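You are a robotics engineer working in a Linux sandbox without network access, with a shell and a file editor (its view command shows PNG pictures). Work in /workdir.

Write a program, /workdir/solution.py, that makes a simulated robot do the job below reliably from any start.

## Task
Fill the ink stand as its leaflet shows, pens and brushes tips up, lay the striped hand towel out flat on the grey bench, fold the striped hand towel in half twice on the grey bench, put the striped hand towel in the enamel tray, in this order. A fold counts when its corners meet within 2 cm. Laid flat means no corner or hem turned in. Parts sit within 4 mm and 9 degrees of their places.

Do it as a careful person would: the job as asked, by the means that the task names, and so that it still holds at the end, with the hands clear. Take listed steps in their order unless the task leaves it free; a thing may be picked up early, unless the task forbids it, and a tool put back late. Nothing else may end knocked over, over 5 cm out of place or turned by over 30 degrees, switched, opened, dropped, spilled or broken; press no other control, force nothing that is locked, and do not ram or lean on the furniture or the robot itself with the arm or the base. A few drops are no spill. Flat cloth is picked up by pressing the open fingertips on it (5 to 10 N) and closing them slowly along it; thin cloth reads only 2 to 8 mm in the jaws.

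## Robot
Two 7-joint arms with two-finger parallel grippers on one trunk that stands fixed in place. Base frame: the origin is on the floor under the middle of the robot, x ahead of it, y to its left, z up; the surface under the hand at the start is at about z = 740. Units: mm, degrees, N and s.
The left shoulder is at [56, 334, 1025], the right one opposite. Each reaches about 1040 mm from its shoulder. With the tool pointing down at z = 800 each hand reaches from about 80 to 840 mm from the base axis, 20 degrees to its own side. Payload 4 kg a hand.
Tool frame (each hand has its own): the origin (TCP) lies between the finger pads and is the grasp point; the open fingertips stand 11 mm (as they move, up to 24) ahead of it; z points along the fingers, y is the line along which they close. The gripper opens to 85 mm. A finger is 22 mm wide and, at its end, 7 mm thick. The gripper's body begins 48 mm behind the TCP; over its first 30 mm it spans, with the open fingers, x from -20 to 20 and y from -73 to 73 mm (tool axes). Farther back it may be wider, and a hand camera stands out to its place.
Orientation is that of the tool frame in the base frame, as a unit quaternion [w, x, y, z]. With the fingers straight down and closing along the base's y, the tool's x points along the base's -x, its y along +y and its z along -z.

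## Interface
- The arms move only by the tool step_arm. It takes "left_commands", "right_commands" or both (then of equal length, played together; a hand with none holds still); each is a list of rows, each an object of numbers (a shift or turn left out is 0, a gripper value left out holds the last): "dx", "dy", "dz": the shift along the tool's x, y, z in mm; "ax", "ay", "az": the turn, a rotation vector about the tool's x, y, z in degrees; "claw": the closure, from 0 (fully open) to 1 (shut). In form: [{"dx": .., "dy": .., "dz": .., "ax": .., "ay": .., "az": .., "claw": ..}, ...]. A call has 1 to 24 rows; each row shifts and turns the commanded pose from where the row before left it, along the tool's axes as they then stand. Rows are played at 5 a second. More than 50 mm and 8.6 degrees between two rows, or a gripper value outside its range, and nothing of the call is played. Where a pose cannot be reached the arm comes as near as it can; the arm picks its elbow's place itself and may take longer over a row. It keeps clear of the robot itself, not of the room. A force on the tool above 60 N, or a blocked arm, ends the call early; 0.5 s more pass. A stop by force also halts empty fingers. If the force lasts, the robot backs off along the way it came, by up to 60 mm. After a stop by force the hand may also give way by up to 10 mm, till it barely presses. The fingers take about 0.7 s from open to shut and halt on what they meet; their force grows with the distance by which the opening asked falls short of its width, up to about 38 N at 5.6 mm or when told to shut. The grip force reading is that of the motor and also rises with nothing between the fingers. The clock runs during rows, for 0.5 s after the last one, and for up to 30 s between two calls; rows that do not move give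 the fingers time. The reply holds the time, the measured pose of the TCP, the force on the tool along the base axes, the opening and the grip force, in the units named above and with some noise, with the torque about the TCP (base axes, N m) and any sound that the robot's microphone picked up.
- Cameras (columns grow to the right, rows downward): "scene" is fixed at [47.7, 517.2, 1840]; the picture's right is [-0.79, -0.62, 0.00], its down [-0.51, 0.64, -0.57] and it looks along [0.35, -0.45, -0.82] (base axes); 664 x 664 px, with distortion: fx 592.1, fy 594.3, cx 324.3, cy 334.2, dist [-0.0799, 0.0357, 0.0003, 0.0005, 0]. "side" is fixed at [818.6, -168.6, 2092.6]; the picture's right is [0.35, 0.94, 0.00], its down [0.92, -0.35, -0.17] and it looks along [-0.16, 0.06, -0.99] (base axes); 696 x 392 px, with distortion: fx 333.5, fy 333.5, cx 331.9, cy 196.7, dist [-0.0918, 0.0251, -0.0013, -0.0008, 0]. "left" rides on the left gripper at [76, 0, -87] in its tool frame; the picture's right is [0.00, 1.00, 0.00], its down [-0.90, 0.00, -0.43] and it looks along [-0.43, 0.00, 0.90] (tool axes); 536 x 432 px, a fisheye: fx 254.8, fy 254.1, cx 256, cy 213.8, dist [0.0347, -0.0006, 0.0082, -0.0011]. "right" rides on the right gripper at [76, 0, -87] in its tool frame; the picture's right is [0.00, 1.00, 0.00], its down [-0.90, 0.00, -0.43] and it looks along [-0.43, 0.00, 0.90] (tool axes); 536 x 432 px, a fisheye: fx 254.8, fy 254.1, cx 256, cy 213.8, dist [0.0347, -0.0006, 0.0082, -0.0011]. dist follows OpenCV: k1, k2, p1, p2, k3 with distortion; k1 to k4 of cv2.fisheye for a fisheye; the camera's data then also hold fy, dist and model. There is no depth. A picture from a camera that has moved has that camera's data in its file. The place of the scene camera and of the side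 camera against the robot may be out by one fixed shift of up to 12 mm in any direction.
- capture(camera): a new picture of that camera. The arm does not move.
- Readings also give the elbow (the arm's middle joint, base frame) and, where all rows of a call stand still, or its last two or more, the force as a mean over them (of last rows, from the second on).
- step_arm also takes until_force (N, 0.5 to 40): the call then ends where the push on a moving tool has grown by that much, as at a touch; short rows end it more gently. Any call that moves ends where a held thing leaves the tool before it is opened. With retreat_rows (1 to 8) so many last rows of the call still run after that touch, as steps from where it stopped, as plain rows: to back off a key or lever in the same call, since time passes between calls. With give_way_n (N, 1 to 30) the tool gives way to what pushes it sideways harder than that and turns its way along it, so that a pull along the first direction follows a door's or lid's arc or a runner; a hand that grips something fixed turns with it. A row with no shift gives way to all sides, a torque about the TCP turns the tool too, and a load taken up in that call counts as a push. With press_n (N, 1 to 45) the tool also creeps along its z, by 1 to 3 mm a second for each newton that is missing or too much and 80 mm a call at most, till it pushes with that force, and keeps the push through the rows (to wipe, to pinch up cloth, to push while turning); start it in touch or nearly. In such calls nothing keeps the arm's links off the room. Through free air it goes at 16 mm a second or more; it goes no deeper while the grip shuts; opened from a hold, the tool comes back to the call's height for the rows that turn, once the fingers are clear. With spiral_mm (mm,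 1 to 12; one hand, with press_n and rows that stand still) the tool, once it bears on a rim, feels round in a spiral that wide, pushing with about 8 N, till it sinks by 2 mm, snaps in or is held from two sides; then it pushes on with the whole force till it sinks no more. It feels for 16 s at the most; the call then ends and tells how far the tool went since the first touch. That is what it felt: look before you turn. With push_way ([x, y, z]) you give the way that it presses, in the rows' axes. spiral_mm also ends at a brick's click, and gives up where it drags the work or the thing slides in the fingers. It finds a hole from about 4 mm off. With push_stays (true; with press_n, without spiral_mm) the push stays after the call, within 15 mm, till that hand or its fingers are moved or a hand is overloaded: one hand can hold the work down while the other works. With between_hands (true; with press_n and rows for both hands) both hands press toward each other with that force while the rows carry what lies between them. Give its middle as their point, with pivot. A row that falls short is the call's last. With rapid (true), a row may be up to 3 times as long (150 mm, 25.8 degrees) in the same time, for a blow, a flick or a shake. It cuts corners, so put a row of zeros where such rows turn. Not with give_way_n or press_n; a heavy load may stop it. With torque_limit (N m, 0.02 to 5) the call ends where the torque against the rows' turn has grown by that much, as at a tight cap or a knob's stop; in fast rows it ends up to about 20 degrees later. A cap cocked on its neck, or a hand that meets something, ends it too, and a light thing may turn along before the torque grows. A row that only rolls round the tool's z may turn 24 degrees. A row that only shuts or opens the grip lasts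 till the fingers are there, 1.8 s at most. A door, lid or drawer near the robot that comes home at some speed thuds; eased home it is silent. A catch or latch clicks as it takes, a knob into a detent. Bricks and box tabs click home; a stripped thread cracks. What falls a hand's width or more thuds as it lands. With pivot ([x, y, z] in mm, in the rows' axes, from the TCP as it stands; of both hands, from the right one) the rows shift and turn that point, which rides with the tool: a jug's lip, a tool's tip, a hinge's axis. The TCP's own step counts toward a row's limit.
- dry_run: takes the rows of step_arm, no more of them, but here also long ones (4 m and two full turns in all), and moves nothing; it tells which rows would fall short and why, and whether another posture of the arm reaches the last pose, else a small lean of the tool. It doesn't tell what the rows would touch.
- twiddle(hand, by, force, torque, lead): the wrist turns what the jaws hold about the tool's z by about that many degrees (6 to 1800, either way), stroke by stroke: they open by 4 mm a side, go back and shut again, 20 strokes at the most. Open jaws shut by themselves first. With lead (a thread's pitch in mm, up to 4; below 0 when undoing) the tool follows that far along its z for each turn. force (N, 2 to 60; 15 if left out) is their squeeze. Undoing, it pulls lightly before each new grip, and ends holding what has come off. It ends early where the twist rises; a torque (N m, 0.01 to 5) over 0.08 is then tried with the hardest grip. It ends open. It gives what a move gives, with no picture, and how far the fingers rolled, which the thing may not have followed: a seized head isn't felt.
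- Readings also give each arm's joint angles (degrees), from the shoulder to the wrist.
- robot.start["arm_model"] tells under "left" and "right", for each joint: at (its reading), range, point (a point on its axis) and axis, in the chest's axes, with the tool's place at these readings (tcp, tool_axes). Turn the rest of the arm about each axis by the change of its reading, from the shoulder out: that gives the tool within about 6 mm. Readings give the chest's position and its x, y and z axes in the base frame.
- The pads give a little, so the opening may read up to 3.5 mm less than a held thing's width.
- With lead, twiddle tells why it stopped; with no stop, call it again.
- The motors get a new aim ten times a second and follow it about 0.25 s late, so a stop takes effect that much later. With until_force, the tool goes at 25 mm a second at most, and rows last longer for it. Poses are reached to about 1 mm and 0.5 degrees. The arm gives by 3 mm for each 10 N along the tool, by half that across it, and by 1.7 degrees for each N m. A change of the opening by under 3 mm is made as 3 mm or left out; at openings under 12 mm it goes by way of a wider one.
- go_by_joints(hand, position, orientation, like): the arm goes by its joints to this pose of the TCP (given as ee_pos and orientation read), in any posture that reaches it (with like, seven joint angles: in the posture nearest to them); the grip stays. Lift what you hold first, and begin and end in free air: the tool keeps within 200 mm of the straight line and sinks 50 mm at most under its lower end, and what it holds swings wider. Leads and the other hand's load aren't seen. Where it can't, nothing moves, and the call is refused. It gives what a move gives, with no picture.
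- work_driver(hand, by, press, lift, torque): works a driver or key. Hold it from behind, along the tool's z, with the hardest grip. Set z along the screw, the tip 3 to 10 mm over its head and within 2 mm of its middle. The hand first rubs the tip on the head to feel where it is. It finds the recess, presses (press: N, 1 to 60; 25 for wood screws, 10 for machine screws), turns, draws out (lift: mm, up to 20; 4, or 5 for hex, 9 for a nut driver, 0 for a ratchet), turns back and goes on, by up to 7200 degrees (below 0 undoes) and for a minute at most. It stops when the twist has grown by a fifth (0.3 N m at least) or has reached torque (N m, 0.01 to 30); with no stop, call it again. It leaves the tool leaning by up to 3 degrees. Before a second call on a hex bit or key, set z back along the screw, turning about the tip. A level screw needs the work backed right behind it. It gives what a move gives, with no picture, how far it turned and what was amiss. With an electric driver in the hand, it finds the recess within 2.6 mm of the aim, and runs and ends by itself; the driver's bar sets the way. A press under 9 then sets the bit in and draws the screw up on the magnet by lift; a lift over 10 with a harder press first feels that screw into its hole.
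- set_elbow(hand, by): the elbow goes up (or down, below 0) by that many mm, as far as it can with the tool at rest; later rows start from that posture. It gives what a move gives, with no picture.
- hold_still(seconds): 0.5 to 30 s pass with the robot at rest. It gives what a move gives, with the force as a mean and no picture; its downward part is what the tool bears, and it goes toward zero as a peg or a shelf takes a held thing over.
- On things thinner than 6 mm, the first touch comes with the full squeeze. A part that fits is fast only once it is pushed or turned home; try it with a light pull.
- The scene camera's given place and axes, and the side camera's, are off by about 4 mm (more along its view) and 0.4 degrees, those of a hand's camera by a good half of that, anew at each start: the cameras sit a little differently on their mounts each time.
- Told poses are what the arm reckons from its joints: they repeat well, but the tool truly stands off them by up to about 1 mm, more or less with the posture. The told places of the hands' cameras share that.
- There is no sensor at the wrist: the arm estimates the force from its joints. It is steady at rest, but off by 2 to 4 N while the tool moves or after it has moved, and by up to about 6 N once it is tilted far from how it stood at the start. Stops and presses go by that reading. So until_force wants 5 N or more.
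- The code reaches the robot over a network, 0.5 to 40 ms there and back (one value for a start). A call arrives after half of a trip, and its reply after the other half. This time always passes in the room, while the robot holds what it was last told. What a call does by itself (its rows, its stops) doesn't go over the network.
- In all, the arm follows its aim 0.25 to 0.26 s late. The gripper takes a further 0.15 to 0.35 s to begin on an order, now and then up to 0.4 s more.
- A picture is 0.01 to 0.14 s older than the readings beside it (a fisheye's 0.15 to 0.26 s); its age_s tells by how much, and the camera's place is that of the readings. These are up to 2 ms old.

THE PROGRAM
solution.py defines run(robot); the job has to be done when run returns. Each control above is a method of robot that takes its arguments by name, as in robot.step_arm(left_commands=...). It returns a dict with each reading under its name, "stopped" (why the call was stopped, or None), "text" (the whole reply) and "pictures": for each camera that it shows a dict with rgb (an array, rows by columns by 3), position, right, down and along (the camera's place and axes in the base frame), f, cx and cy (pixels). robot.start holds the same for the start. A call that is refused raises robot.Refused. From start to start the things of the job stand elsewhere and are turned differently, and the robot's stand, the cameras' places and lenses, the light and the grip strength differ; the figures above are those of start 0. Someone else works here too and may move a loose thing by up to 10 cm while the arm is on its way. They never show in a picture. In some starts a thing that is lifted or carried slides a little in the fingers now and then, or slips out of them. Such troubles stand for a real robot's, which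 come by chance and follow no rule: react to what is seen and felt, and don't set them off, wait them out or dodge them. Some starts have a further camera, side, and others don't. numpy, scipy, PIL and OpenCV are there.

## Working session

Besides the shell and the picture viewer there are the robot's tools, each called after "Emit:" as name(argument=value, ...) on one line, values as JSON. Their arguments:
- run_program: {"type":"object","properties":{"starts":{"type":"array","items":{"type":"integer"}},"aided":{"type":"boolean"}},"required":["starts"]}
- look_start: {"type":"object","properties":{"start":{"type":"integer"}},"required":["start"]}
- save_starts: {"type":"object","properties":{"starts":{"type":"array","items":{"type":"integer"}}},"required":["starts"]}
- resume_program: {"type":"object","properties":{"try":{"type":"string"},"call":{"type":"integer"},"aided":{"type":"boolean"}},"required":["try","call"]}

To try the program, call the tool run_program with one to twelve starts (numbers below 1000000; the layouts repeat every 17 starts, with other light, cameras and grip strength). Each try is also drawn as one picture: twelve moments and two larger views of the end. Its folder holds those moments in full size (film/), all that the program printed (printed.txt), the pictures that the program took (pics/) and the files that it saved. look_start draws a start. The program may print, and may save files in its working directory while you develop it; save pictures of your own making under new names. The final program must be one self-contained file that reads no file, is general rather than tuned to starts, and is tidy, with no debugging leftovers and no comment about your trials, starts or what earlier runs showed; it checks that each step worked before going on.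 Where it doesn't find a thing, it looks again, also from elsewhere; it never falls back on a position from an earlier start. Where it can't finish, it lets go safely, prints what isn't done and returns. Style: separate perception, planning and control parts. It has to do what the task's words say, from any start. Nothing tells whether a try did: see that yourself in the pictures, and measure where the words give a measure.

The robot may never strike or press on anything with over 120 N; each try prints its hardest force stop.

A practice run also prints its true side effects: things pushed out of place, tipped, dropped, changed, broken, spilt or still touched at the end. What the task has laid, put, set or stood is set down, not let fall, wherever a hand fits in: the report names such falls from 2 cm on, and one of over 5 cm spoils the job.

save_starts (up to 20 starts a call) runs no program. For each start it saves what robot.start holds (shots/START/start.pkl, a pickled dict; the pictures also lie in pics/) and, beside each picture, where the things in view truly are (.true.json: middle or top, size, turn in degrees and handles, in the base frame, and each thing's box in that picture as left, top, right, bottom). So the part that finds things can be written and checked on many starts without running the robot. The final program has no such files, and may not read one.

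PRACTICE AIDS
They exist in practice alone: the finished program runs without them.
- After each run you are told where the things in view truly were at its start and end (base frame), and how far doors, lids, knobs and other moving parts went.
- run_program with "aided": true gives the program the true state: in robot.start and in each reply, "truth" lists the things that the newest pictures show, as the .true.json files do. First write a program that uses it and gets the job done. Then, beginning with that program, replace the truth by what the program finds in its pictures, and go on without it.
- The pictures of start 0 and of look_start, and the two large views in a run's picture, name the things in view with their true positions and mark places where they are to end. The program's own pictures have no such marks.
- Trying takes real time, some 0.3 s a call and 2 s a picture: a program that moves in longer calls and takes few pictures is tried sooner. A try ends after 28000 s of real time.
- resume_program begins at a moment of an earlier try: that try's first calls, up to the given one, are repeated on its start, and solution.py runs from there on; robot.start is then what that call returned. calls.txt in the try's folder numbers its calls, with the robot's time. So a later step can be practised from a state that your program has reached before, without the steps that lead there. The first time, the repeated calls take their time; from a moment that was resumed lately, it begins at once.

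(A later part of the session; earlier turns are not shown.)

```bash
cd /workdir; cat src/e3_towel.py
```

```text
class TowelWork:
    """Looking at the towel and taking hold of it, for the three steps that handle it."""

    def __init__(self, worker):
        self.worker, self.hands = worker, worker.hands
        self.holds, self.misses = {}, 0
        worker.survey()
        self.settle()

    @property
    def scene(self):
        return self.worker.scene

    def settle(self):
        """Choose where the towel is to lie, from the latest survey."""
        self.solid = Relief(self.scene, towel=False)
        self.place = flat_place(self.solid, self.scene)
        self.edge = level_frame((self.scene.front, self.place.point[1]), BENCH_Z, 0.0)

    def find(self):
        """The towel and its free corners. Where it does not show, the whole bench is looked over again."""
        for aside in (0.0, 45.0, -45.0, 0.0):
            middle = self.scene.towel_middle()
            if middle is not None:
                cloth, corners = self.inspect("right", middle if distance(middle, self.place.point) > 70.0 else self.place.point[:2])
                if cloth.area > 0.15 * TOWEL_LENGTH * TOWEL_WIDTH:
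                    return cloth, corners
            if self.scene.tray is not None:
                self.fetch_from_tray()
            self.worker.survey(aside)
            self.settle()
        raise Unfinished("the towel was not found on the bench")

    def look_down(self, point):
        return self.worker.look_down("right", point, 345.0, Relief(self.scene), facing=0.0, tilts=(8.0, 20.0)) or self.worker.look("right")

    def look_in_tray(self):
        middle = self.scene.tray.point
        return Cloth(self.look_down(middle), self.scene, middle[:2], TRAY_FLOOR + 8.0, tray=True)

    def fetch_from_tray(self):
        """If the towel lies in the tray, lift it back onto the bench."""
        def route(hold):
            return [hold.tool.shifted(UP * 150.0), *raise_route(hold, self.place, hold.tool)]

        cloth, tray = self.look_in_tray(), self.scene.tray
        spots = cloth.plan.xy[cloth.stripes() & cloth.plan.inside(footprint(tray, TRAY_SIZE - 90.0))]
        if len(spots) > 200:
            holds = self.plain_holds("right", spots[np.linalg.norm(spots - spots.mean(0), axis=1).argmin()])
            if holds and self.take(holds, route):
                self.carry(route)
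            self.give_up_holds()

    def inspect(self, hand, middle):
        """The towel and its free corners, from two looks."""
        cloths = []
        if not self.holds:
            self.worker.make_way_for(hand, Relief(self.scene))
        for aside in (70.0, -20.0):
            pose = viewpoint(hand, self.solid, middle + [0.0, aside * SIDE[hand]], 345.0, 0.0, tilts=(8.0, 20.0))
            if pose is not None:
                self.worker.reach(hand, pose, Relief(self.scene), opening=85.0)
            cloths.append(Cloth(self.worker.look(hand), self.scene, middle))
        corners = [seen_twice(first, second, corner) for first, second in zip(cloths, cloths[::-1]) for corner in first.corners()]
        corners.sort(key=lambda corner: -corner.score)
        corners = [corner for index, corner in enumerate(corners) if all(distance(corner.point, other.point) > 15.0 for other in corners[:index])]
        self.scene.towel_seen(cloths[-1])
        note("inspect", hand, cloths[-1], corners)
        return cloths[-1], corners

    def easiest(self, holds, route_for):
        """Of several holds for one hand, the one that strains the arm least on the route to come."""
        def strain(hold):
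            path = path_through(hold.hand, [hold.tool, hold.tool, *route_for(hold)])
            return max(-2.0, self.hands.arms[hold.hand].best_posture(self.hands.joints(hold.hand), path, self.solid.wall)[1])

        return min(holds, key=strain) if len(holds) > 1 else holds[0]

    def choose(self, choices, route_for):
        """The easiest hold at the first place that has any; where pinches keep missing, at the next places in turn."""
        choices = [holds for holds in choices if holds]
        return self.easiest(choices[self.misses // 2 % len(choices)], route_for) if choices else None

    def corner_holds(self, hand, corner):
        return corner_holds(hand, corner, self.solid, self.scene, other_way=self.misses % 2 == 1)

    def plain_holds(self, hand, point):
        return plain_holds(hand, point, self.solid, self.scene)

    def holding(self, hand):
        return hand in self.holds and self.worker.has_cloth(hand)

    def take(self, holds, route_for):
        """Pinch the towel with one hand or both; tell whether all have hold."""
        hands, relief = self.hands, Relief(self.scene)
        if len(holds) == 1 and not self.holds:
            self.worker.make_way_for(holds[0].hand, relief)
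        for hold in sorted(holds, key=lambda hold: hold.hand != "right"):
            above = hold.tool.shifted(UP * (35.0 if hold.corner else 75.0))
            if not self.worker.reach(hold.hand, above, relief, opening=hold.opening, then=[hold.tool, *route_for(hold)]):
                self.misses += 2
                return False
        held = self.worker.pinch({hold.hand: hold.tool for hold in holds}, holds[0].opening, {hold.hand: hold.shift for hold in holds}, holds[0].layered)
        self.holds.update({hold.hand: hold for hold in holds})
        self.misses = 0 if held else self.misses + 1
        note("took", {hold.hand: (hands.opening(hold.hand), hold.corner and (hold.corner.free, kind_of(hold.corner)[1] * SIDE[hold.hand])) for hold in holds})
        return held

    def carry(self, route_for, step=25.0, **options):
        """Take every holding hand along its route; tell whether they all got there with the towel."""
        stopped = self.hands.follow({hand: route_for(hold) for hand, hold in self.holds.items()}, step=step, **options)
        self.scene.towel_moved(self.place)
        return stopped is None and all(map(self.holding, self.holds))

    def shake(self, swing):
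        """Loosen the folds of the hanging towel."""
        aim = dict(self.hands.aim)
        return self.carry(lambda hold: [aim[hold.hand].shifted(np.multiply(swing, share)) for share in (1, -1, 1, -1, 1, -1, 0, 0)], 140.0, rapid=True)

    def let_go(self, *hands):
        if hands:
            self.hands.stay(hands, 2, opening=30.0)
            self.hands.follow({hand: [self.hands.aim[hand].shifted(UP * 60.0 - self.hands.aim[hand].axes[:, 2] * 30.0)] for hand in hands}, step=25.0)
        for hand in hands:
            del self.holds[hand]

    def spread_ridge(self, hands, opening):
        if hands:
            self.worker.unpinch(hands, opening)
        for hand in hands:
            del self.holds[hand]

    def give_up_holds(self):
        """Whatever still hangs from the hands is first laid in the middle of its place."""
        hands, place = self.hands, self.place
        for _ in range(3):
            self.let_go(*[hand for hand in self.holds if not self.holding(hand)])
            tips = [tip_of(hands.aim[hand]) for hand in self.holds]
            if all(tip[2] < BENCH_Z + 42.0 and tip[0] > self.scene.front + 10.0 for tip in tips):
                break
            if len(tips) == 2:
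                span = distance(*tips) - 15.0
                self.carry(lambda hold: [*diagonal_route(hold, place, span, True), hold.pose(place, 100.0, span / 2, 20.0)])
                continue
            self.worker.make_way_for(next(iter(self.holds)), Relief(self.scene))
            drawn_out = tips[0][2] < BENCH_Z + 70.0 and tips[0][0] > self.scene.front + 30.0
            self.carry(lambda hold: ([] if drawn_out else raise_route(hold, place, hands.aim[hold.hand]) + draw_route(hold, place))
                       + [hold.pose(place, 20.0, 150.0, 18.0, (10.0, 0.0))])
        self.let_go(*self.holds)


class Spreader:
    """The second step: find the two corners of a long hem, let the towel hang from them and lay it out."""

    def __init__(self, work):
        self.work, self.hands = work, work.hands

    def run(self):
        """The frame of the towel once it lies flat on the bench."""
        work, tried, laid_anew, pair = self.work, [], 0, None
        for _ in range(36):
            cloth, corners = work.find()
            frame, found = open_frame(cloth, corners)
            note("open", frame, list(found), frame and cloth.shear(frame))
            if frame is not None:
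                flat = lies_flat(cloth, frame, found, 16.0 if laid_anew < 2 else 26.0)
                if self.touch_up(cloth, frame, found, flat, tried):
                    continue
                if flat:
                    return frame
                corners = hem_to_lay_anew(cloth, frame, found, better=laid_anew % 3 == (2 if cloth.area > 0.93 * TOWEL_LENGTH * TOWEL_WIDTH else 0))
                laid_anew += 1
            tried = []
            pair = self.long_pair(corners, 160.0) if frame is not None or pair is None else None
            if pair is None:
                pair = self.work_from_one_corner(cloth, corners)
                work.give_up_holds()
            if pair is not None and work.take(pair, self.spread_route):
                span = self.stretch()
                if span is not None and not self.lay_over_edge(span):
                    self.lay_drawn_out(span)
            work.give_up_holds()
        raise Unfinished("the towel is not laid out flat")

    def touch_up(self, cloth, frame, found, flat, tried):
        """Do one thing that the open towel needs and that is not yet among those `tried`; tell whether there was any."""
        work = self.work
        outline, wanted = (footprint(each, (TOWEL_WIDTH, TOWEL_LENGTH)) for each in (frame, work.place))
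        off = np.linalg.norm(outline - wanted, axis=1).max()
        if tried.count("slide") < 3 and off < 170.0 and (outline[:, 0].min() < work.scene.front + 2.0 or off > (45.0 if flat else 25.0)):
            tried.append("slide")
            self.slide(frame, work.place.shifted([3.0, 0.0, 0.0]))
        elif len(found) > 2 and abs(cloth.shear(frame)) > 0.6 and "square" not in tried:
            tried.append("square")
            self.pull_square(frame, cloth.shear(frame))
        else:
            return False
        return True

    def spread_route(self, hold):
        return [hang_pose(hold, self.work.place, LONG_SPAN), *edge_route(hold, self.work.edge, LONG_SPAN)]

    def long_pair(self, corners, least):
        """Holds for both hands on two corners at least so far apart, whose long hems point at each other."""
        work, pairs, corners = self.work, [], clear_corners(corners)
        for left in corners:
            for right in corners:
                across = left.point - right.point
                skew = max(angle_between(right.long, across), angle_between(left.long, -across))
                if left.striped != right.striped and least < np.linalg.norm(across) < TOWEL_LENGTH + 12.0 and across[1] > 0.5 * abs(across[0]) and skew < 60.0:
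                    pairs.append((0.01 * skew - left.score - right.score, left, right))
        for _, left, right in sorted(pairs, key=lambda pair: pair[0]):
            holds = [work.corner_holds(hand, corner) for hand, corner in zip(HANDS, (left, right))]
            if all(holds):
                pair = [work.easiest(choices, self.spread_route) for choices in holds]
                if hands_apart(pair[0].tool, pair[1].tool) > 35.0:
                    return pair
        return None

    def work_from_one_corner(self, cloth, corners):
        """The right hand keeps one corner while the left tries others. Drawn out, the towel ends in a corner;
        stretched between those two and laid down, it shows the other two. If a whole long hem shows, return holds on that."""
        work, place = self.work, self.work.place

        def route(hold):
            return raise_route(hold, place, hold.tool) + draw_route(hold, place) + self.spread_route(hold)

        choices = [work.corner_holds("right", corner) for corner in sorted(clear_corners(corners), key=lambda corner: -corner_merit(corner))]
        anchor = work.choose(choices + [work.plain_holds("right", point) for point in cloth.tips()], route)
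        if anchor is None or not work.take([anchor], route) or not self.draw_out() or self.hands.opening("right") > 4.5:
            return None
        diagonal_end, laid_out = None, False
        for _ in range(4):
            cloth, corners = work.inspect("left", place.point[:2])
            pair = self.long_pair(corners, TOWEL_LENGTH - 25.0) if laid_out else None
            second = self.second_hold(anchor, diagonal_end, cloth, corners)
            if pair is not None or second is None:
                return pair
            if not work.take([second], self.spread_route):
                work.let_go(*work.holds.keys() & {"left"})
                continue
            span = self.stretch()
            if span is None or self.lay_over_edge(span):
                break
            laid_out = span > LONG_SPAN - 55.0
            if laid_out and not self.lay_drawn_out(span):
                break
            diagonal_end = tip_of(self.hands.aim["left"]) if span > LONG_SPAN + 35.0 else None
            work.let_go("left")
            if not laid_out and not self.draw_out():
                break
        return None

    def draw_out(self):
        """Let the towel hang from the right hand, shake it and trail it out on the bench; tell whether the hand still has it."""
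        work = self.work
        work.worker.make_way_for("right", Relief(work.scene))
        return (work.carry(lambda hold: raise_route(hold, work.place, self.hands.aim["right"]), 30.0) and work.shake([0.0, 45.0, 40.0])
                and work.carry(lambda hold: draw_route(hold, work.place), 30.0))

    def second_hold(self, anchor, diagonal_end, cloth, corners):
        """A hold for the left hand on the other corner of the held hem, or else on the far end of the towel."""
        work, held = self.work, self.hands.aim["right"]
        corners, tips = second_places(anchor.corner, tip_of(held), diagonal_end, corners, cloth.tips())
        choices = [work.corner_holds("left", corner) for corner in corners] + [work.plain_holds("left", point) for point in tips]
        return work.choose([[hold for hold in holds if hands_apart(hold.tool, held) > 35.0] for holds in choices], self.spread_route)

    def stretch(self):
        """Lift the towel, pull it taut and shake it; the span between the hands, or None."""
        work, hands, place = self.work, self.hands, self.work.place
        span = np.clip(distance(hands.aim["left"].point, hands.aim["right"].point) - 25.0, 235.0, 370.0)
        if not work.carry(lambda hold: [hang_pose(hold, place, span)]):
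            return None
        hands.rest()
        work.carry(lambda hold: [hang_pose(hold, place, 435.0)], 5.0, until_force=6.0)
        span = distance(tip_of(hands.pose("left")), tip_of(hands.pose("right"))) - 6.0
        note("stretched", span)
        if all(map(work.holding, HANDS)) and work.carry(lambda hold: [hang_pose(hold, place, span - 35.0)]) and work.shake([50.0, 0.0, 35.0]):
            note("shaken")
            return span
        return None

    def lay_over_edge(self, span):
        """If the hands hold a long hem, lay the towel out; tell whether they did.

        A pinched hem stays turned in. Let go over the bench's edge it falls open; the towel is slid back later.
        """
        work = self.work
        if not -55.0 < span - LONG_SPAN < 35.0 or not work.carry(lambda hold: edge_route(hold, work.edge, span)[:-1]):
            return False
        if not self.trails_open() or not work.carry(lambda hold: edge_route(hold, work.edge, span)[-1:]):
            return False
        self.hands.stay(HANDS, 4, opening=34.0)
        self.hands.follow({hand: [self.hands.aim[hand].shifted(UP * 50.0)] for hand in HANDS}, step=20.0)
        work.holds.clear()
        note("released")
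        return True

    def lay_drawn_out(self, span):
        """Lay down what the hands hold so that the other corners show, the one next to the right hand's on top."""
        work, corner = self.work, self.work.holds["right"].corner
        away = corner is None or kind_of(corner)[1] < 0
        return work.carry(lambda hold: [hang_pose(hold, work.place, span - 10.0), *diagonal_route(hold, work.place, span, away)])

    def trails_open(self):
        """Whether the whole lower hem trails far behind the hands, so that the towel will stay on the bench when let go."""
        for hand in HANDS:
            tip = tip_of(self.hands.aim[hand])[:2]
            cloth = Cloth(self.work.worker.look(hand), self.work.scene, tip + [60.0, -100.0 * SIDE[hand]])
            wide = cloth.covered(tip + grid([50.0, 75.0, 100.0], -SIDE[hand] * np.array([35.0, 90.0, 150.0]))) > 0.9
            note("trail", hand, cloth, wide, [int(cloth.plan.xy[:, 0, 0][cloth.mask[:, int(cloth.plan.cells(tip - [0, SIDE[hand] * y])[0])]].max(initial=0) - tip[0]) for y in (35, 90, 150)])
            if not wide:
                return False
        return True

    def drag(self, moves):
        """Press the closed fingertips of both hands on the towel and move each from a start to a goal."""
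        work, hands = self.work, self.hands
        poses = {hand: sliding_poses(hand, *moves[hand], facing_and_lean(hand, hands.aim[hand].axes)[0], work.solid) for hand in HANDS}
        for hand in HANDS[::-1]:
            if poses[hand] is None or not work.worker.reach(hand, poses[hand][0].shifted(UP * 25.0), work.solid, opening=0.0, then=poses[hand]):
                return
        hands.follow({hand: poses[hand][:1] for hand in HANDS}, until_force=8.0)
        hands.stay(HANDS, 4, press_n=6.0)
        hands.follow({hand: [hands.aim[hand].shifted(end.point - start.point)] for hand, (start, end) in poses.items()}, step=10.0, press_n=6.0)
        hands.follow({hand: [hands.aim[hand].shifted(UP * 40.0)] for hand in HANDS}, step=20.0)
        hands.forget_press(HANDS)
        note("slid")

    def slide(self, frame, goal):
        """Draw the open towel by its far corners from one frame to another."""
        self.drag({hand: [corner_of(each, 1, SIDE[hand]).inside(48.0, 45.0) for each in (frame, goal)] for hand in HANDS})

    def pull_square(self, frame, shear):
        """Draw the ends of the shorter diagonal apart: the halves of a sheared towel would miss each other."""
        ends = {hand: corner_of(frame, -np.sign(shear) * SIDE[hand], SIDE[hand]).inside(40.0, 30.0) for hand in HANDS}
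        pull = 4.0 + 3.6 * min(abs(shear), 4.0)
        self.drag({hand: [end, end + unit(end - frame.point[:2]) * pull] for hand, end in ends.items()})


class Folder:
    """The last two steps. A fold is made by lifting the towel at its middle line and laying it down again."""

    def __init__(self, work):
        self.work, self.hands = work, work.hands

    def run(self, flat):
        """Tell whether the towel lies in the tray, folded twice."""
        solid = self.work.solid
        crease, span = level_frame(flat.point, BENCH_Z, flat.yaw + 90.0), TOWEL_WIDTH - 2 * HEM_OFFSET
        half = self.fold(crease, crease_holds(crease, span, False, solid), span, TOWEL_LENGTH / 2, 63.0)
        if half is None or not half.measures((TOWEL_WIDTH, TOWEL_LENGTH / 2), (15.0, 12.0)):
            return False
        crease, span = level_frame(half.frame.place([1.0, 0.0, 0.0]), BENCH_Z, half.frame.yaw + 90.0), half.depth - 2 * HEM_OFFSET
        packet = self.fold(crease, crease_holds(crease, span, True, solid), span, TOWEL_WIDTH / 2, 50.0)
        return packet is not None and packet.measures((TOWEL_LENGTH / 2, TOWEL_WIDTH / 2), (16.0, 17.0)) and self.put_in_tray(packet)

    def fold(self, crease, holds, span, depth, sink):
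        """The hands turn the towel in the air, so that it ends with the new crease away from the robot. Return its outline, or None."""
        work, edge = self.work, self.work.edge
        plan = best_drape([Drape(crease, edge.shifted([depth + ahead, 0.0, 0.0]), span - 2.0, depth - 14.0, lean, edge, sink)
                           for lean in (40.0, 34.0, 28.0, 22.0, 15.0) for ahead in (6.0, -6.0)], holds, work.solid)
        note("fold plan", [hold.tilt for hold in holds], plan.lean, plan.end, plan.spare(holds, work.solid))
        if not self.take_ridge(holds, plan.route):
            return None
        if not any(work.carry(plan.lift_route, step) for step in (20.0, 8.0)) or not work.carry(plan.lay_route, 20.0):
            return None
        note("fold laid", plan.lean)
        self.hands.stay(HANDS, 2, opening=plan.OPENING)
        self.hands.follow({hand: plan.retreat(hold) for hand, hold in work.holds.items()}, step=15.0)
        work.holds.clear()
        return self.outline(plan.end.place([10.0 - depth / 2, 0.0, 0.0]))

    def take_ridge(self, holds, route_for):
        """A pinch that missed is made anew; if it keeps missing, the ridge is spread out again."""
        work, opening = self.work, holds[0].opening
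        for _ in range(4):
            if work.take(holds, route_for):
                return True
            if any(hold.hand not in work.holds for hold in holds):
                break
            holds = [hold for hold in holds if not work.holding(hold.hand)]
            work.spread_ridge([hold.hand for hold in holds], opening)
        work.spread_ridge(list(work.holds), opening)
        return False

    def outline(self, middle):
        """The folded towel as it lies about `middle`."""
        cloth = Cloth(self.work.look_down(middle), self.work.scene, middle[:2], BENCH_Z + 5.0)
        self.work.scene.towel_seen(cloth)
        folded = Folded.of(cloth)
        note("fold seen", cloth, folded and folded.frame, folded and folded.breadth, folded and folded.depth, folded and 100 * folded.filled)
        return folded

    def look_at_tray(self):
        """Update the tray's frame from a look at it, or else from a survey."""
        work = self.work
        for aside in (0.0, 45.0, -45.0):
            tray = work.scene.tray
            if tray is not None:
                tray = find_tray(Plan.around([work.look_down(tray.point)], tray.point, 250.0, BENCH_Z + 20.0, 2.0))
            if tray is not None:
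                work.scene.tray = tray
                return
            work.worker.survey(aside)
        if work.scene.tray is None:
            raise Unfinished("the enamel tray was not found")

    def put_in_tray(self, packet):
        """The folded towel is pinched at one end and drawn into the tray."""
        work = self.work
        self.look_at_tray()
        tray, start = work.scene.tray, leading_end(packet)
        hold = Hold("right", trailing_pose(start, 0.0, 12.0), RIDGE_OPENING, np.zeros(2), layered=True)
        route = tray_route(start, tray)
        if not self.take_ridge([hold], lambda _: route) or not work.carry(lambda _: route, 15.0):
            return False
        note("fold dragged")
        work.spread_ridge(["right"], RIDGE_OPENING)
        work.scene.towel = None
        cloth = work.look_in_tray()
        note("fold seen", cloth, "in tray", tray, lies_in_tray(cloth, tray))
        return lies_in_tray(cloth, tray)
```

```bash
cd /workdir; cat src/c2_towel.py src/b4_towel.py
```

```text
# --------------------------------------------------------------------------------------
# Planning: the towel
# --------------------------------------------------------------------------------------

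HEM_OPENING, HEM_DEPTH, HEM_OFFSET = 44.0, 27.0, 13.0
LONG_SPAN, HANGING = TOWEL_LENGTH - 2 * HEM_OFFSET, 200.0
PAST_EDGE, EDGE_CLEARANCE, EDGE_LEAN = 20.0, 45.0, 32.0
RIDGE_OPENING, RIDGE_INSET = 80.0, 32.0


def tip_pose(point, facing, lean=(0.0, 0.0)):
    """The tool pose that has the closed fingertips at a point."""
    axes = tool_axes(facing, lean)
    return Pose(np.asarray(point, float) - axes[:, 2] * FINGER_REACH, axes)


def tip_of(pose):
    return pose.place(UP * FINGER_REACH)


def flat_place(relief, scene):
    """The frame of the open towel on the bench, x along its stripes, with the most room for it and the fingers."""
    shares = np.linspace(-0.5, 0.5, 15)
    sides = [(grid([-0.5], shares), 9.0), (grid([0.5], shares), 30.0), (grid(shares, [-0.5, 0.5]), 14.0)]
    rim = np.vstack([points for points, _ in sides]) * [TOWEL_WIDTH, TOWEL_LENGTH]
    wanted = np.concatenate([np.full(len(points), room) for points, room in sides])
    middles = grid(scene.front + TOWEL_WIDTH / 2 + np.arange(4.0, 90.0, 3.0), scene.stand.point[1] + np.arange(-150.0, 200.0, 4.0))
    best = None
    for yaw in np.arange(-16.0, 16.1, 2.0):
        spare = relief.plan.values(relief.room, middles[:, None] + rim @ turn_z(yaw)[:2, :2].T) - wanted
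        scores = -np.log(np.exp(-spare / 6.0).sum(1)) * 6.0 - 0.15 * abs(yaw)
        if best is None or scores.max() > best[0]:
            best = scores.max(), level_frame(middles[scores.argmax()], BENCH_Z, yaw)
    return best[1]


@dataclass
class Hold:
    """A pinch on the towel: where the tool presses, and how it shifts while the jaws close."""
    hand: str
    tool: Pose
    opening: float
    shift: np.ndarray
    camera_inward: bool = True
    corner: Corner = None
    tilt: float = 0.0
    layered: bool = False

    def pose(self, frame, x, y, height, lean=(0.0, 0.0)):
        """The tool over a point of a frame with its jaws closing along x; y, also of the lean, is towards the hand's own side."""
        side = SIDE[self.hand]
        axes = frame.axes @ turn([0.0, lean[0], 0.0]) @ tool_axes(-90.0 * side * (1.0 if self.camera_inward else -1.0), (0.0, side * (lean[1] + self.tilt)))
        return Pose(frame.place([x, y * side, height]) - axes[:, 2] * FINGER_REACH, axes)

    def near_pose(self, frame, x, y, height, lean=0.0):
        """Close to the robot the wrist has to lean ahead: as little as will do."""
        poses = [self.pose(frame, x, y, height, (more, 0.0)) for more in np.arange(lean, max(lean, 44.0) + 1.0, 2.0)]
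        return next((pose for pose in poses if reachable(self.hand, pose.shifted([-6.0, 0.0, 0.0]), 180.0)), poses[-1])


def pinch_pose(hand, point, facing, opening, relief, scene):
    """A tool with both open fingertips just over the ground, leaning only about the line of its jaws; None if there is none."""
    floor = scene.floor_under(point)
    for tilt in (0.0, 7.0, -7.0, 14.0, -14.0, 21.0, -21.0):
        tool = tip_pose(at(point - way(facing) * 0.3 * tilt, floor + 5.0 + 0.2 * abs(tilt)), facing, way(facing) * tilt)
        fingers = tool.place(box_points((-4, -opening / 2 - 5, FINGER_REACH), (4, opening / 2 + 5, FINGER_REACH)))
        if reachable(hand, tool, 130.0) and fingers[:, 0].min() > scene.front and relief.clearance(tool, hand_points(opening + 2.0)) > 2.0:
            return tool
    return None


def corner_holds(hand, corner, relief, scene, other_way=False):
    """At a corner, closing across its long hem. Where little of it lies free, the outer finger sweeps it up from the bench."""
    depth, shift = (HEM_DEPTH, 0.0) if (corner.free > 46.0) != other_way else (HEM_DEPTH - 13.0, HEM_OPENING / 2)
    point, holds = corner.inside(HEM_OFFSET, depth), []
    for inward in (True, False):
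        tool = pinch_pose(hand, point, heading(corner.long * (1.0 if inward else -1.0)), HEM_OPENING, relief, scene)
        if tool is not None:
            holds.append(Hold(hand, tool, HEM_OPENING, corner.short * shift, inward, corner))
    return holds


def plain_holds(hand, point, relief, scene):
    """From above on whatever lies there, with the jaws turned any way."""
    pointing = heading(at(point, 0.0) - shoulder(hand))
    tools = [pinch_pose(hand, point, pointing + turned, HEM_OPENING, relief, scene) for turned in (0.0, 45.0, -45.0, 90.0, -90.0)]
    return [Hold(hand, tool, HEM_OPENING, np.zeros(2)) for tool in tools if tool is not None][:1]


def sliding_poses(hand, start, goal, facing, relief):
    """Closed fingertips over two points of the bench, turned alike and as near to `facing` as may be; None if there are none."""
    for lean in (0.0, 10.0, 20.0):
        for turned in (0.0, 45.0, -45.0, 90.0, -90.0, 135.0, -135.0, 180.0):
            poses = [tip_pose(at(point, BENCH_Z + 6.0), facing + turned, (lean, 0.0)) for point in (start, goal)]
            if all(reachable(hand, pose, 130.0) and relief.clearance(pose, hand_points(0.0)) > 2.0 for pose in poses):
                return poses
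    return None


def hands_apart(first, second):
    """The least distance between two hands at these tool poses."""
    points = hand_points(HEM_OPENING)
    return float(np.linalg.norm(first.place(points)[:, None] - second.place(points), axis=-1).min())


def raise_route(hold, place, tool):
    """Up from where the tool is, till the towel hangs free from one hand."""
    start = place.local(tip_of(tool))
    return [hold.pose(place, 0.4 * start[0], 0.5 * start[1] * SIDE[hold.hand], 230.0, (0.0, 10.0)),
            hold.pose(place, -5.0, -190.0, 465.0, (0.0, 30.0))]


def draw_route(hold, place):
    """Down towards the hand's own side, so that the towel trails out on the bench."""
    return [hold.pose(place, -5.0, -170.0, 400.0, (0.0, 30.0)), hold.pose(place, 10.0, 255.0, 62.0, (0.0, 10.0))]


def hang_pose(hold, place, span):
    return hold.pose(place, -20.0, span / 2, 285.0, (12.0, 0.0))


def drag_way(start, end, length):
    """Distances and heights for the hands: down till what hangs from them lands at `start`, then round it towards `end`."""
    arc = [way(angle) * length * [np.sign(end - start), 1.0] + [start, 0.0] for angle in (90.0, 68.0, 48.0, 28.0)]
    return [(start, length + 40.0), *arc]


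def diagonal_route(hold, place, span, away):
    """Lay what hangs between the hands on the bench and draw it out, going away from the robot or towards it."""
    start, end = (-TOWEL_WIDTH / 2 - 20.0, 100.0) if away else (TOWEL_WIDTH / 2, -100.0)
    steps = [*drag_way(start, end, 150.0 if span > LONG_SPAN + 35.0 else HANGING), (end, 36.0)]
    return [hold.near_pose(place, x, span / 2, height, 6.0) for x, height in steps]


def edge_route(hold, edge, span):
    """From the far side to just beyond the bench's front edge; the last pose but one is a place to look from."""
    start = TOWEL_WIDTH + 10.0
    return [*(hold.near_pose(edge, x, span / 2, height, 5.0) for x, height in drag_way(start, 0.0, HANGING)), hold.near_pose(edge, -PAST_EDGE, span / 2, 14.0)]


def second_places(anchor, held, diagonal_end, corners, tips):
    """Where the other end of the held long hem may be: corners, then mere tips, the likeliest first.

    Failing that the far end will do, unless the towel has just been laid down by that diagonal.
    """
    def beyond(point):
        return distance(point, held) > TOWEL_LENGTH + 4.0

    def fits(corner):
        return distance(corner.point, held) > 265.0 if anchor is None else corner.striped != anchor.striped and distance(corner.point, held) > 180.0

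    corners = [corner for corner in corners if corner.score > 0.5 and corner.height < 16.0 and fits(corner)]
    corners.sort(key=lambda corner: beyond(corner.point) - corner_merit(corner))
    tips = [tip for tip in tips if distance(tip, held) > 220.0]
    if diagonal_end is None:
        return corners, sorted(tips, key=lambda tip: -distance(tip, held))[:2]
    across = way(heading(diagonal_end - held) + 90.0)

    def aside(point):
        return abs((point - held[:2]) @ across)

    return ([corner for corner in corners if aside(corner.point) > 70.0 and not beyond(corner.point)],
            sorted((tip for tip in tips if aside(tip) > 70.0), key=lambda tip: -aside(tip))[:2])


def hem_to_lay_anew(cloth, frame, found, better):
    """The ends of the better long hem of an open towel, or of the worse. One that is turned in is taken where the hem begins."""
    far, near = (((x, 1) in found) + ((x, -1) in found) for x in (1, -1))
    x, ends = 1 if far == near or (far > near) == better else -1, []
    for y in (1, -1):
        end = corner_of(frame, x, y)
        along = next((along for along in np.arange(0.0, 48.0, 4.0) if cloth.covered(end.inside(along + np.array([[-3.0], [10.0]]), 5.0)) == 1.0), 48.0)
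        end.point, end.striped = found[x, y].point if (x, y) in found else end.inside(along, 0.0), y > 0
        ends.append(end)
    return ends


@dataclass
class Drape:
    """How to lift the towel by a crease and lay it down again, drawn out along the x of `end`.

    `start` and `end` are frames with their origin between the hands, which are `span` apart along y; `length` hangs
    below them. The lower hem is sunk by `sink` beyond an `edge` and drawn over it, so that it cannot tuck under.
    """
    start: Pose
    end: Pose
    span: float
    length: float
    lean: float
    edge: Pose
    sink: float

    OPENING = 22.0

    def low(self, hold):
        """The height of the fingertips' middle when the lower one is just over the ground."""
        return 4.0 + (self.OPENING / 2 + 7.0) * np.sin(np.radians(self.lean)) + 0.1 * abs(hold.tilt)

    def lift_route(self, hold):
        """Up till the towel hangs free, and round to beyond the edge."""
        shift, swing = self.edge.place([-EDGE_CLEARANCE, 0.0, 0.0]) - self.start.point, wrap(self.edge.yaw - self.start.yaw)
        return [hold.pose(level_frame(self.start.point + shift * share, self.edge.point[2], self.start.yaw + swing * share),
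                          0.0, self.span / 2, self.length + 42.0, (EDGE_LEAN * share, 0.0)) for share in np.linspace(0.0, 1.0, 9)]

    def lay_route(self, hold):
        half, low, radius = self.span / 2, self.low(hold), self.length - self.sink
        arc = [(-EDGE_CLEARANCE, radius), (0.0, radius), *(way(angle) * radius for angle in (60.0, 35.0))]
        ending = [(-20.0, low + 14.0, self.lean), (0.0, low, self.lean)]
        return [*(hold.pose(self.edge, x, half, height, (EDGE_LEAN, 0.0)) for x, height in arc),
                *(hold.pose(self.end, x, half, height, (lean, 0.0)) for x, height, lean in ending)]

    def route(self, hold):
        return self.lift_route(hold) + self.lay_route(hold)

    def retreat(self, hold):
        """Off the cloth along the fingers without lifting it, then up."""
        lean = self.lean
        ahead, up = np.sin(np.radians(lean)) * 36.0, np.cos(np.radians(lean)) * 24.0
        return [hold.pose(self.end, ahead, self.span / 2, self.low(hold) + up, (0.8 * lean, 0.0)),
                hold.pose(self.end, 1.2 * ahead, self.span / 2, self.low(hold) + 75.0, (0.5 * lean, 0.0))]

    def spare(self, holds, relief):
        """The room that the hands have at the end, in mm; far below 0 if it is out of reach."""
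        body = hand_points(self.OPENING)
        body = body[body[:, 2] < 0.0]
        return min(relief.clearance(pose, body) if reachable(hold.hand, pose, 135.0) else -500.0
                   for hold in holds for pose in self.lay_route(hold)[4:] + self.retreat(hold))


def best_drape(plans, holds, relief):
    """The first of these plans that leaves the hands room, or else the least cramped."""
    return max(plans, key=lambda plan: min(6.0, plan.spare(holds, relief)))


def crease_holds(crease, span, layered, relief):
    """Both hands on a crease that is to be, the left at its near end, with their wrists tilted clear of each other and of things."""
    opening = HEM_OPENING + 6.0 * layered
    body = hand_points(opening)
    body = body[body[:, 2] < 0.0]

    def hold_at(hand, tilt):
        hold = Hold(hand, None, opening, np.zeros(2), hand == "left", None, tilt, layered)
        hold.tool = hold.pose(crease, 0.0, span / 2, 5.0 + 0.1 * abs(tilt))
        return hold

    def merit(holds):
        room = min(relief.clearance(hold.tool, body) if reachable(hold.hand, hold.tool) else -500.0 for hold in holds)
        return min(room, hands_apart(*(hold.tool for hold in holds)) - 18.0, 8.0) - 0.05 * sum(abs(hold.tilt) for hold in holds)

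    return max(([hold_at("left", left), hold_at("right", right)] for left in (0.0, 7.0, 14.0, 21.0) for right in (0.0, 7.0, -7.0, -14.0)), key=merit)


def trailing_pose(frame, x, height, lean=0.0):
    """The fingertips over the x of a frame, the jaws closing across it and the camera looking back."""
    axes = frame.axes @ turn([0.0, lean, 0.0]) @ tool_axes(180.0)
    return Pose(frame.place([x, 0.0, height]) - axes[:, 2] * FINGER_REACH, axes)


def leading_end(packet):
    """Where to gather the folded towel's right end, as a frame with x pointing out of it. One finger is at the last crease,
    where all layers hang together."""
    local = [packet.depth / 2 - RIDGE_OPENING / 2 - 3.0, RIDGE_INSET - packet.breadth / 2, 0.0]
    return level_frame(packet.frame.place(local), BENCH_Z, packet.frame.yaw - 90.0)


def tray_route(start, tray):
    """Draw the folded towel over the tray's side and across it, askew as it trails. It stays low, for hanging free it would curl up."""
    across = level_frame(tray.point, TRAY_FLOOR, wrap(tray.yaw, 180.0) - 90.0)
    end, slope = TRAY_SIZE[1] / 2 - 25.0, 0.25
    aside = np.clip(across.local(start.point)[1] + slope * (end - across.local(start.point)[0]), 10.0, 50.0)
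    before = np.clip(across.local(start.point)[0] + 50.0, -135.0, -95.0)
    steps = [(before, 62.0, -20.0), (-70.0, 62.0, -20.0), (25.0, 52.0, -15.0), (end, 30.0, -5.0), (end, 12.0, 0.0)]
    choices = [[trailing_pose(start, 0.0, 56.0, lean) for lean in (-16.0, -8.0, 0.0)]]
    choices += [[trailing_pose(across.shifted(across.axes[:, 1] * (aside - slope * (end - x))), x, height, lean + more) for more in (0.0, 8.0, 16.0)]
                for x, height, lean in steps]
    return [next((pose for pose in poses if reachable("right", pose, 180.0)), poses[0]) for poses in choices]

# --------------------------------------------------------------------------------------
# Perception: the towel
# --------------------------------------------------------------------------------------

TOWEL_LENGTH, TOWEL_WIDTH = 354.0, 256.0
STRIPE_PERIOD, STRIPE_WIDTH = 44.4, 8.0
CLOTH_Z = BENCH_Z + 1.5
SIDES = ((1, 1), (1, -1), (-1, 1), (-1, -1))


@dataclass
class Corner:
    """A corner of the towel with the ways of its two hems. Stripes run along the short hem; at one end one lies on it."""
    point: np.ndarray
    long: np.ndarray
    short: np.ndarray
    striped: bool
    score: float
    height: float = 0.0
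    free: float = 0.0

    def inside(self, along_long, along_short):
        return self.point + self.long * along_long + self.short * along_short


def grid(first, second):
    return np.stack(np.meshgrid(first, second), -1).reshape(-1, 2).astype(float)


class Cloth:
    """The towel as it shows in one view, seen from above at the level where it lies."""

    def __init__(self, view, scene, middle, level=CLOTH_Z, tray=False):
        self.view = view
        self.plan = plan = Plan([view], middle - [240.0, 330.0], middle + [240.0, 330.0], level, 1.0)
        light, red, blue = np.moveaxis(plan.tones, -1, 0)
        self.stripe = np.clip((blue - red - 0.08) / 0.3, 0.0, 1.0) * (red < 0.0) * (blue + red < 0.2)
        cream = np.maximum((red - blue - 0.03) / 0.08, (light - 0.06) / 0.14) * (red < 0.14) * (blue > -0.17) * (light > -0.7)
        self.cover = np.clip(np.maximum(cream, 2.0 * self.stripe), 0.0, 1.0)
        other = ~plan.seen | (plan.xy[..., 0] < scene.front - 14.0)
        if scene.tray is not None and not tray:
            other |= plan.inside(footprint(scene.tray, TRAY_SIZE + 16.0))
        if scene.stand is not None:
            other |= plan.inside(footprint(scene.stand, STAND_SIZE + 2.0))
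        other |= scene.resample(scene.behind, plan)
        cloth = opened(closed((self.cover > 0.5) & ~other, 3), 3)
        pieces = blobs(cloth & grown(cloth & (plan.xy[..., 0] > scene.front + 8.0), 23), 2500)
        self.mask = max(pieces, key=lambda piece: self.stripe[piece].sum(), default=np.zeros_like(other))
        self.mask = ndimage.binary_fill_holes(self.mask)
        self.cover = np.where(shrunk(self.mask, 3), 1.0, self.cover * grown(self.mask, 4)).astype(np.float32)
        self.hidden = grown(other, 2)
        self.at_edge = plan.area(self.mask & (plan.xy[..., 0] < scene.front + 9.0)) > 200.0

    @property
    def area(self):
        return self.plan.area(self.mask)

    def covered(self, points):
        """The share of these points that the towel covers, of those that are in view."""
        seen = self.plan.values(~self.hidden, points) > 0.5
        return float((self.plan.values(self.mask, points)[seen] > 0.5).sum() / max(1, seen.sum()))

    def stripes(self):
        return opened((self.stripe > 0.6) & self.mask, 1)

    def outline(self):
        contours, _ = cv2.findContours(self.mask.astype(np.uint8), cv2.RETR_EXTERNAL, cv2.CHAIN_APPROX_NONE)
        return self.plan.points(max(contours, key=len)[:, 0]) if contours else np.zeros((0, 2))

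    def stripe_heading(self):
        """The way the stripes run, from -90 to 90, and how well they agree on it, from 0 to 1."""
        along_x, along_y = np.gradient(cv2.GaussianBlur(self.stripe.astype(np.float32), (0, 0), 2.0))
        doubled = ((along_x + 1j * along_y) ** 2)[shrunk(self.mask, 8)]
        return wrap(np.degrees(np.angle(doubled.sum())) / 2 + 90.0, 180.0), abs(doubled.sum()) / (abs(doubled).sum() + 1e-9)

    def shear(self, frame):
        """By how many degrees the open towel's stripes stand off square to its long hems."""
        local = frame.local(np.c_[self.outline(), np.zeros(len(self.outline()))])
        hems = [local[(np.abs(local[:, 0] - side * TOWEL_WIDTH / 2) < 15.0) & (np.abs(local[:, 1]) < TOWEL_LENGTH / 2 - 25.0)] for side in (1, -1)]
        slopes = [np.polyfit(hem[:, 1], hem[:, 0], 1)[0] for hem in hems if len(hem) > 200]
        return float(self.stripe_heading()[0] - frame.yaw + np.degrees(np.mean(slopes))) if slopes else 0.0

    def tips(self):
        """Points a little inside the ends that stick out farthest, and last the middle."""
        core = self.plan.xy[shrunk(self.mask, 13)]
        if len(core) == 0:
            return []
        middle, tips = core.mean(0), []
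        ends = [core[np.argmax(core @ way(angle))] for angle in range(0, 360, 15)]
        for end in sorted(ends, key=lambda end: -distance(end, middle)):
            if all(distance(end, tip) > 50.0 for tip in tips):
                tips.append(end)
        return tips + [core[np.linalg.norm(core - middle, axis=1).argmin()]]

    def corner_scores(self, points, longs, shorts, striped):
        """How well bare bench, cloth and stripes lie around each of these would-be corners, from 0 to 1."""
        def mean(image, offsets):
            return self.plan.values(image, points[:, None] + offsets[:, :1] * longs[:, None] + offsets[:, 1:] * shorts[:, None]).mean(1)

        along, across = np.arange(2.0, 31.0, 4.0), np.arange(4.0, 27.0, 5.0)
        first = 0.0 if striped else STRIPE_PERIOD - STRIPE_WIDTH
        bare = 1.0 - np.maximum(self.cover, 0.5 * self.hidden)
        score = mean(bare, grid(along, [-2.5, -6.0])) * mean(bare, grid([-2.5, -6.0], along))
        score *= mean(self.cover, grid(along, [2.0, 5.0])) * mean(self.cover, grid([2.0, 5.0], along))
        score *= 1.0 - mean(self.stripe, grid(np.arange(13.0 if striped else 4.0, 31.0, 3.0), across))
        return score * (0.35 + 0.65 * mean(self.stripe, grid([first + 2.5, first + 5.5], across)))

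    def free_hem(self, corner):
        """How far from a corner its short hem runs along bare bench, with no other layer over it."""
        along = np.arange(6.0, 80.0, 2.0)
        first = 0.0 if corner.striped else STRIPE_PERIOD - STRIPE_WIDTH

        def most(image, offsets):
            return np.max([self.plan.values(image, corner.inside(offset, along[:, None])) for offset in offsets], 0)

        clear = (most(1.0 - self.cover, (-4.0, -8.0, -12.0)) > 0.5) & (most(self.stripe, first + np.arange(-6.0, 15.0, 3.0)) > 0.4)
        return float(along[np.argmin(np.r_[clear[:-1], False])])

    def best_corner(self, point, inward, reach, swing, kinds):
        """The likeliest corner near a point, with its bisector near the heading `inward`."""
        best = None
        for step, turn_step in ((2.0, 5.0), (0.7, 1.7)):
            steps, angles = np.arange(-reach, reach + 0.1, step), inward + np.arange(-swing, swing + 0.1, turn_step)
            points = np.repeat(point + grid(steps, steps), len(angles), 0)
            angles = np.tile(angles, len(steps) ** 2)
            for striped, sense in kinds:
                longs, shorts = way(angles - 45.0 * sense).T, way(angles + 45.0 * sense).T
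                scores = self.corner_scores(points, longs, shorts, striped)
                index = scores.argmax()
                if best is None or scores[index] > best.score:
                    best = Corner(points[index], longs[index], shorts[index], striped, float(scores[index]))
            point, inward, reach, swing, kinds = best.point, heading(best.long + best.short), 1.4, 3.4, [kind_of(best)]
        return best

    def corners(self, least=0.25):
        """The corners that lie free on the bench, the clearest first."""
        outline, found = self.outline(), []
        before, after = np.roll(outline, 16, 0) - outline, np.roll(outline, -16, 0) - outline
        bend = (before * after).sum(1) / (np.linalg.norm(before, axis=1) * np.linalg.norm(after, axis=1) + 1e-6)
        convex = self.plan.values(self.mask, outline + (before + after) / 4) > 0.5 if len(outline) else []
        for index in np.flatnonzero((bend > -0.62) & (bend == ndimage.maximum_filter1d(bend, 21, mode="wrap")) & convex):
            inward = heading(unit(before[index]) + unit(after[index]))
            corner = self.best_corner(outline[index] - way(inward), inward, 6.0, 20.0, [(striped, sense) for striped in (True, False) for sense in (1, -1)])
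            if corner.score > least and all(distance(corner.point, other.point) > 12.0 for other in found):
                found.append(corner)
        return sorted(found, key=lambda corner: -corner.score)


def kind_of(corner):
    return corner.striped, int(np.sign(wrap(heading(corner.short) - heading(corner.long))))


def seen_twice(first, second, corner):
    """The corner where two views agree on it: one that stands off the bench shows at different places in them."""
    near, far = first.view.camera.point, second.view.camera.point
    best = None
    for height in np.arange(0.0, 56.0, 5.0):
        point = near + (at(corner.point, CLOTH_Z) - near) * (1.0 - height / (near[2] - CLOTH_Z))
        shown = far + (point - far) * (far[2] - CLOTH_Z) / (far[2] - point[2])
        other = second.best_corner(shown[:2], heading(corner.long + corner.short), 2.0, 5.0, [kind_of(corner)])
        if best is None or other.score > best.score:
            best = other
    rays = np.array([near - at(corner.point, CLOTH_Z), far - at(best.point, CLOTH_Z)])
    slopes = rays[:, :2] / rays[:, 2:]
    height = float(np.clip((best.point - corner.point) @ (slopes[0] - slopes[1]) / np.sum((slopes[0] - slopes[1]) ** 2), 0.0, 60.0))
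    point = corner.point + slopes[0] * height if height > 15.0 else (corner.point + best.point) / 2
    return Corner(point, corner.long, corner.short, corner.striped, (corner.score + best.score) / 2, height, first.free_hem(corner))


def corner_of(frame, x, y):
    """The corner of an open towel on the side x, y (each 1 or -1) of its frame, which has x along the stripes."""
    point = frame.place([x * TOWEL_WIDTH / 2, y * TOWEL_LENGTH / 2, 0.0])[:2]
    return Corner(point, -y * frame.axes[:2, 1], -x * frame.axes[:2, 0], False, 1.0, 0.0, 78.0)


def rough_frame(cloth):
    """The frame of a towel that lies mostly open, from its stripes and its outline; None if it does not."""
    if cloth.area < 0.45 * TOWEL_LENGTH * TOWEL_WIDTH:
        return None
    yaw, agreement = cloth.stripe_heading()
    axes = turn_z(yaw)[:2, :2]
    low, high = np.percentile(cloth.plan.xy[cloth.mask] @ axes, (0.3, 99.7), axis=0)
    middle = axes @ [high[0] - TOWEL_WIDTH / 2 if cloth.at_edge else (low[0] + high[0]) / 2, (low[1] + high[1]) / 2]
    inside = grid(np.linspace(-0.48, 0.48, 20) * TOWEL_WIDTH, np.linspace(-0.48, 0.48, 28) * TOWEL_LENGTH)
    return level_frame(middle, BENCH_Z, yaw) if agreement > 0.85 and cloth.covered(middle + inside @ axes.T) > 0.86 else None


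def open_frame(cloth, corners):
    """If the towel lies mostly open: its frame, and by their sides those of its corners that lie out."""
    rough, found = rough_frame(cloth), {}
    if rough is None:
        return None, found
    for side in SIDES:
        near = [corner for corner in corners if corner.score > 0.5 and distance(corner.point, corner_of(rough, *side).point) < 24.0]
        if near and angle_between(near[0].long, corner_of(rough, *side).long) < 25.0:
            found[side] = near[0]
    if len(found) < 2:
        return rough, {}
    points, sides = np.array([corner.point for corner in found.values()]), np.array(list(found))

    def misses(guess):
        placed = guess[:2] + sides * [TOWEL_WIDTH / 2, TOWEL_LENGTH / 2] @ turn_z(guess[2])[:2, :2].T
        return np.r_[(placed - points).ravel(), guess[2] - rough.yaw]

    fit = least_squares(misses, [*rough.point[:2], rough.yaw], loss="soft_l1", f_scale=3.0)
    lengths = np.linalg.norm(fit.fun[:-1].reshape(-1, 2), axis=1)
    return level_frame(fit.x[:2], BENCH_Z, fit.x[2]), {side: corner for (side, corner), length in zip(found.items(), lengths) if length < 10.5}


def lies_flat(cloth, frame, found, curl):
    """Whether all corners lie out, none curled higher than `curl`, and the towel covers its frame up to the rim on all sides."""
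    if len(found) < 4 or max(corner.height for corner in found.values()) > curl:
        return False
    along = np.linspace(-1.0, 1.0, 30)
    rims = [grid([side], along) for side in (1, -1)] + [grid(along, [side]) for side in (1, -1)]
    return all(cloth.covered(frame.point[:2] + rim * [TOWEL_WIDTH / 2 - 11.0, TOWEL_LENGTH / 2 - 11.0] @ frame.axes[:2, :2].T) > 0.9 for rim in rims)


@dataclass
class Folded:
    """The outline of the folded towel: a frame with x across its long side, its size, and how much of that it fills."""
    frame: Pose
    breadth: float
    depth: float
    filled: float

    @classmethod
    def of(cls, cloth):
        if not cloth.mask.any():
            return None
        middle, angle, breadth, depth = cloth.plan.rectangle(cloth.mask)
        return cls(level_frame(middle, BENCH_Z, wrap(angle - 90.0, 180.0)), breadth, depth, cloth.area / (breadth * depth))

    def measures(self, size, spare):
        """Whether it has about this breadth and depth: layers that miss each other make it larger."""
        excess = np.array([self.breadth, self.depth]) - size
        return bool(((-10.0 < excess) & (excess < spare)).all() and self.filled > 0.86 and abs(self.frame.yaw) < 25.0)


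def lies_in_tray(cloth, tray):
    """Whether the stripes show inside the tray alone, on a patch the size of the folded towel."""
    stripes = cloth.stripes()
    if cloth.plan.area(stripes) < 2.0 * STRIPE_WIDTH * TOWEL_WIDTH / 2:
        return False
    _, _, length, width = cloth.plan.rectangle(stripes)
    outside = stripes & ~cloth.plan.inside(footprint(tray, TRAY_SIZE))
    return bool(cloth.plan.area(outside) < 60.0 and length < 200.0 and width < 160.0)


def clear_corners(corners):
    return [corner for corner in corners if corner.score > 0.55 and corner.height < 16.0]


def corner_merit(corner):
    """How sure a pinch there is to take this corner and nothing else."""
    return corner.score + min(corner.free, 50.0) / 100.0
```

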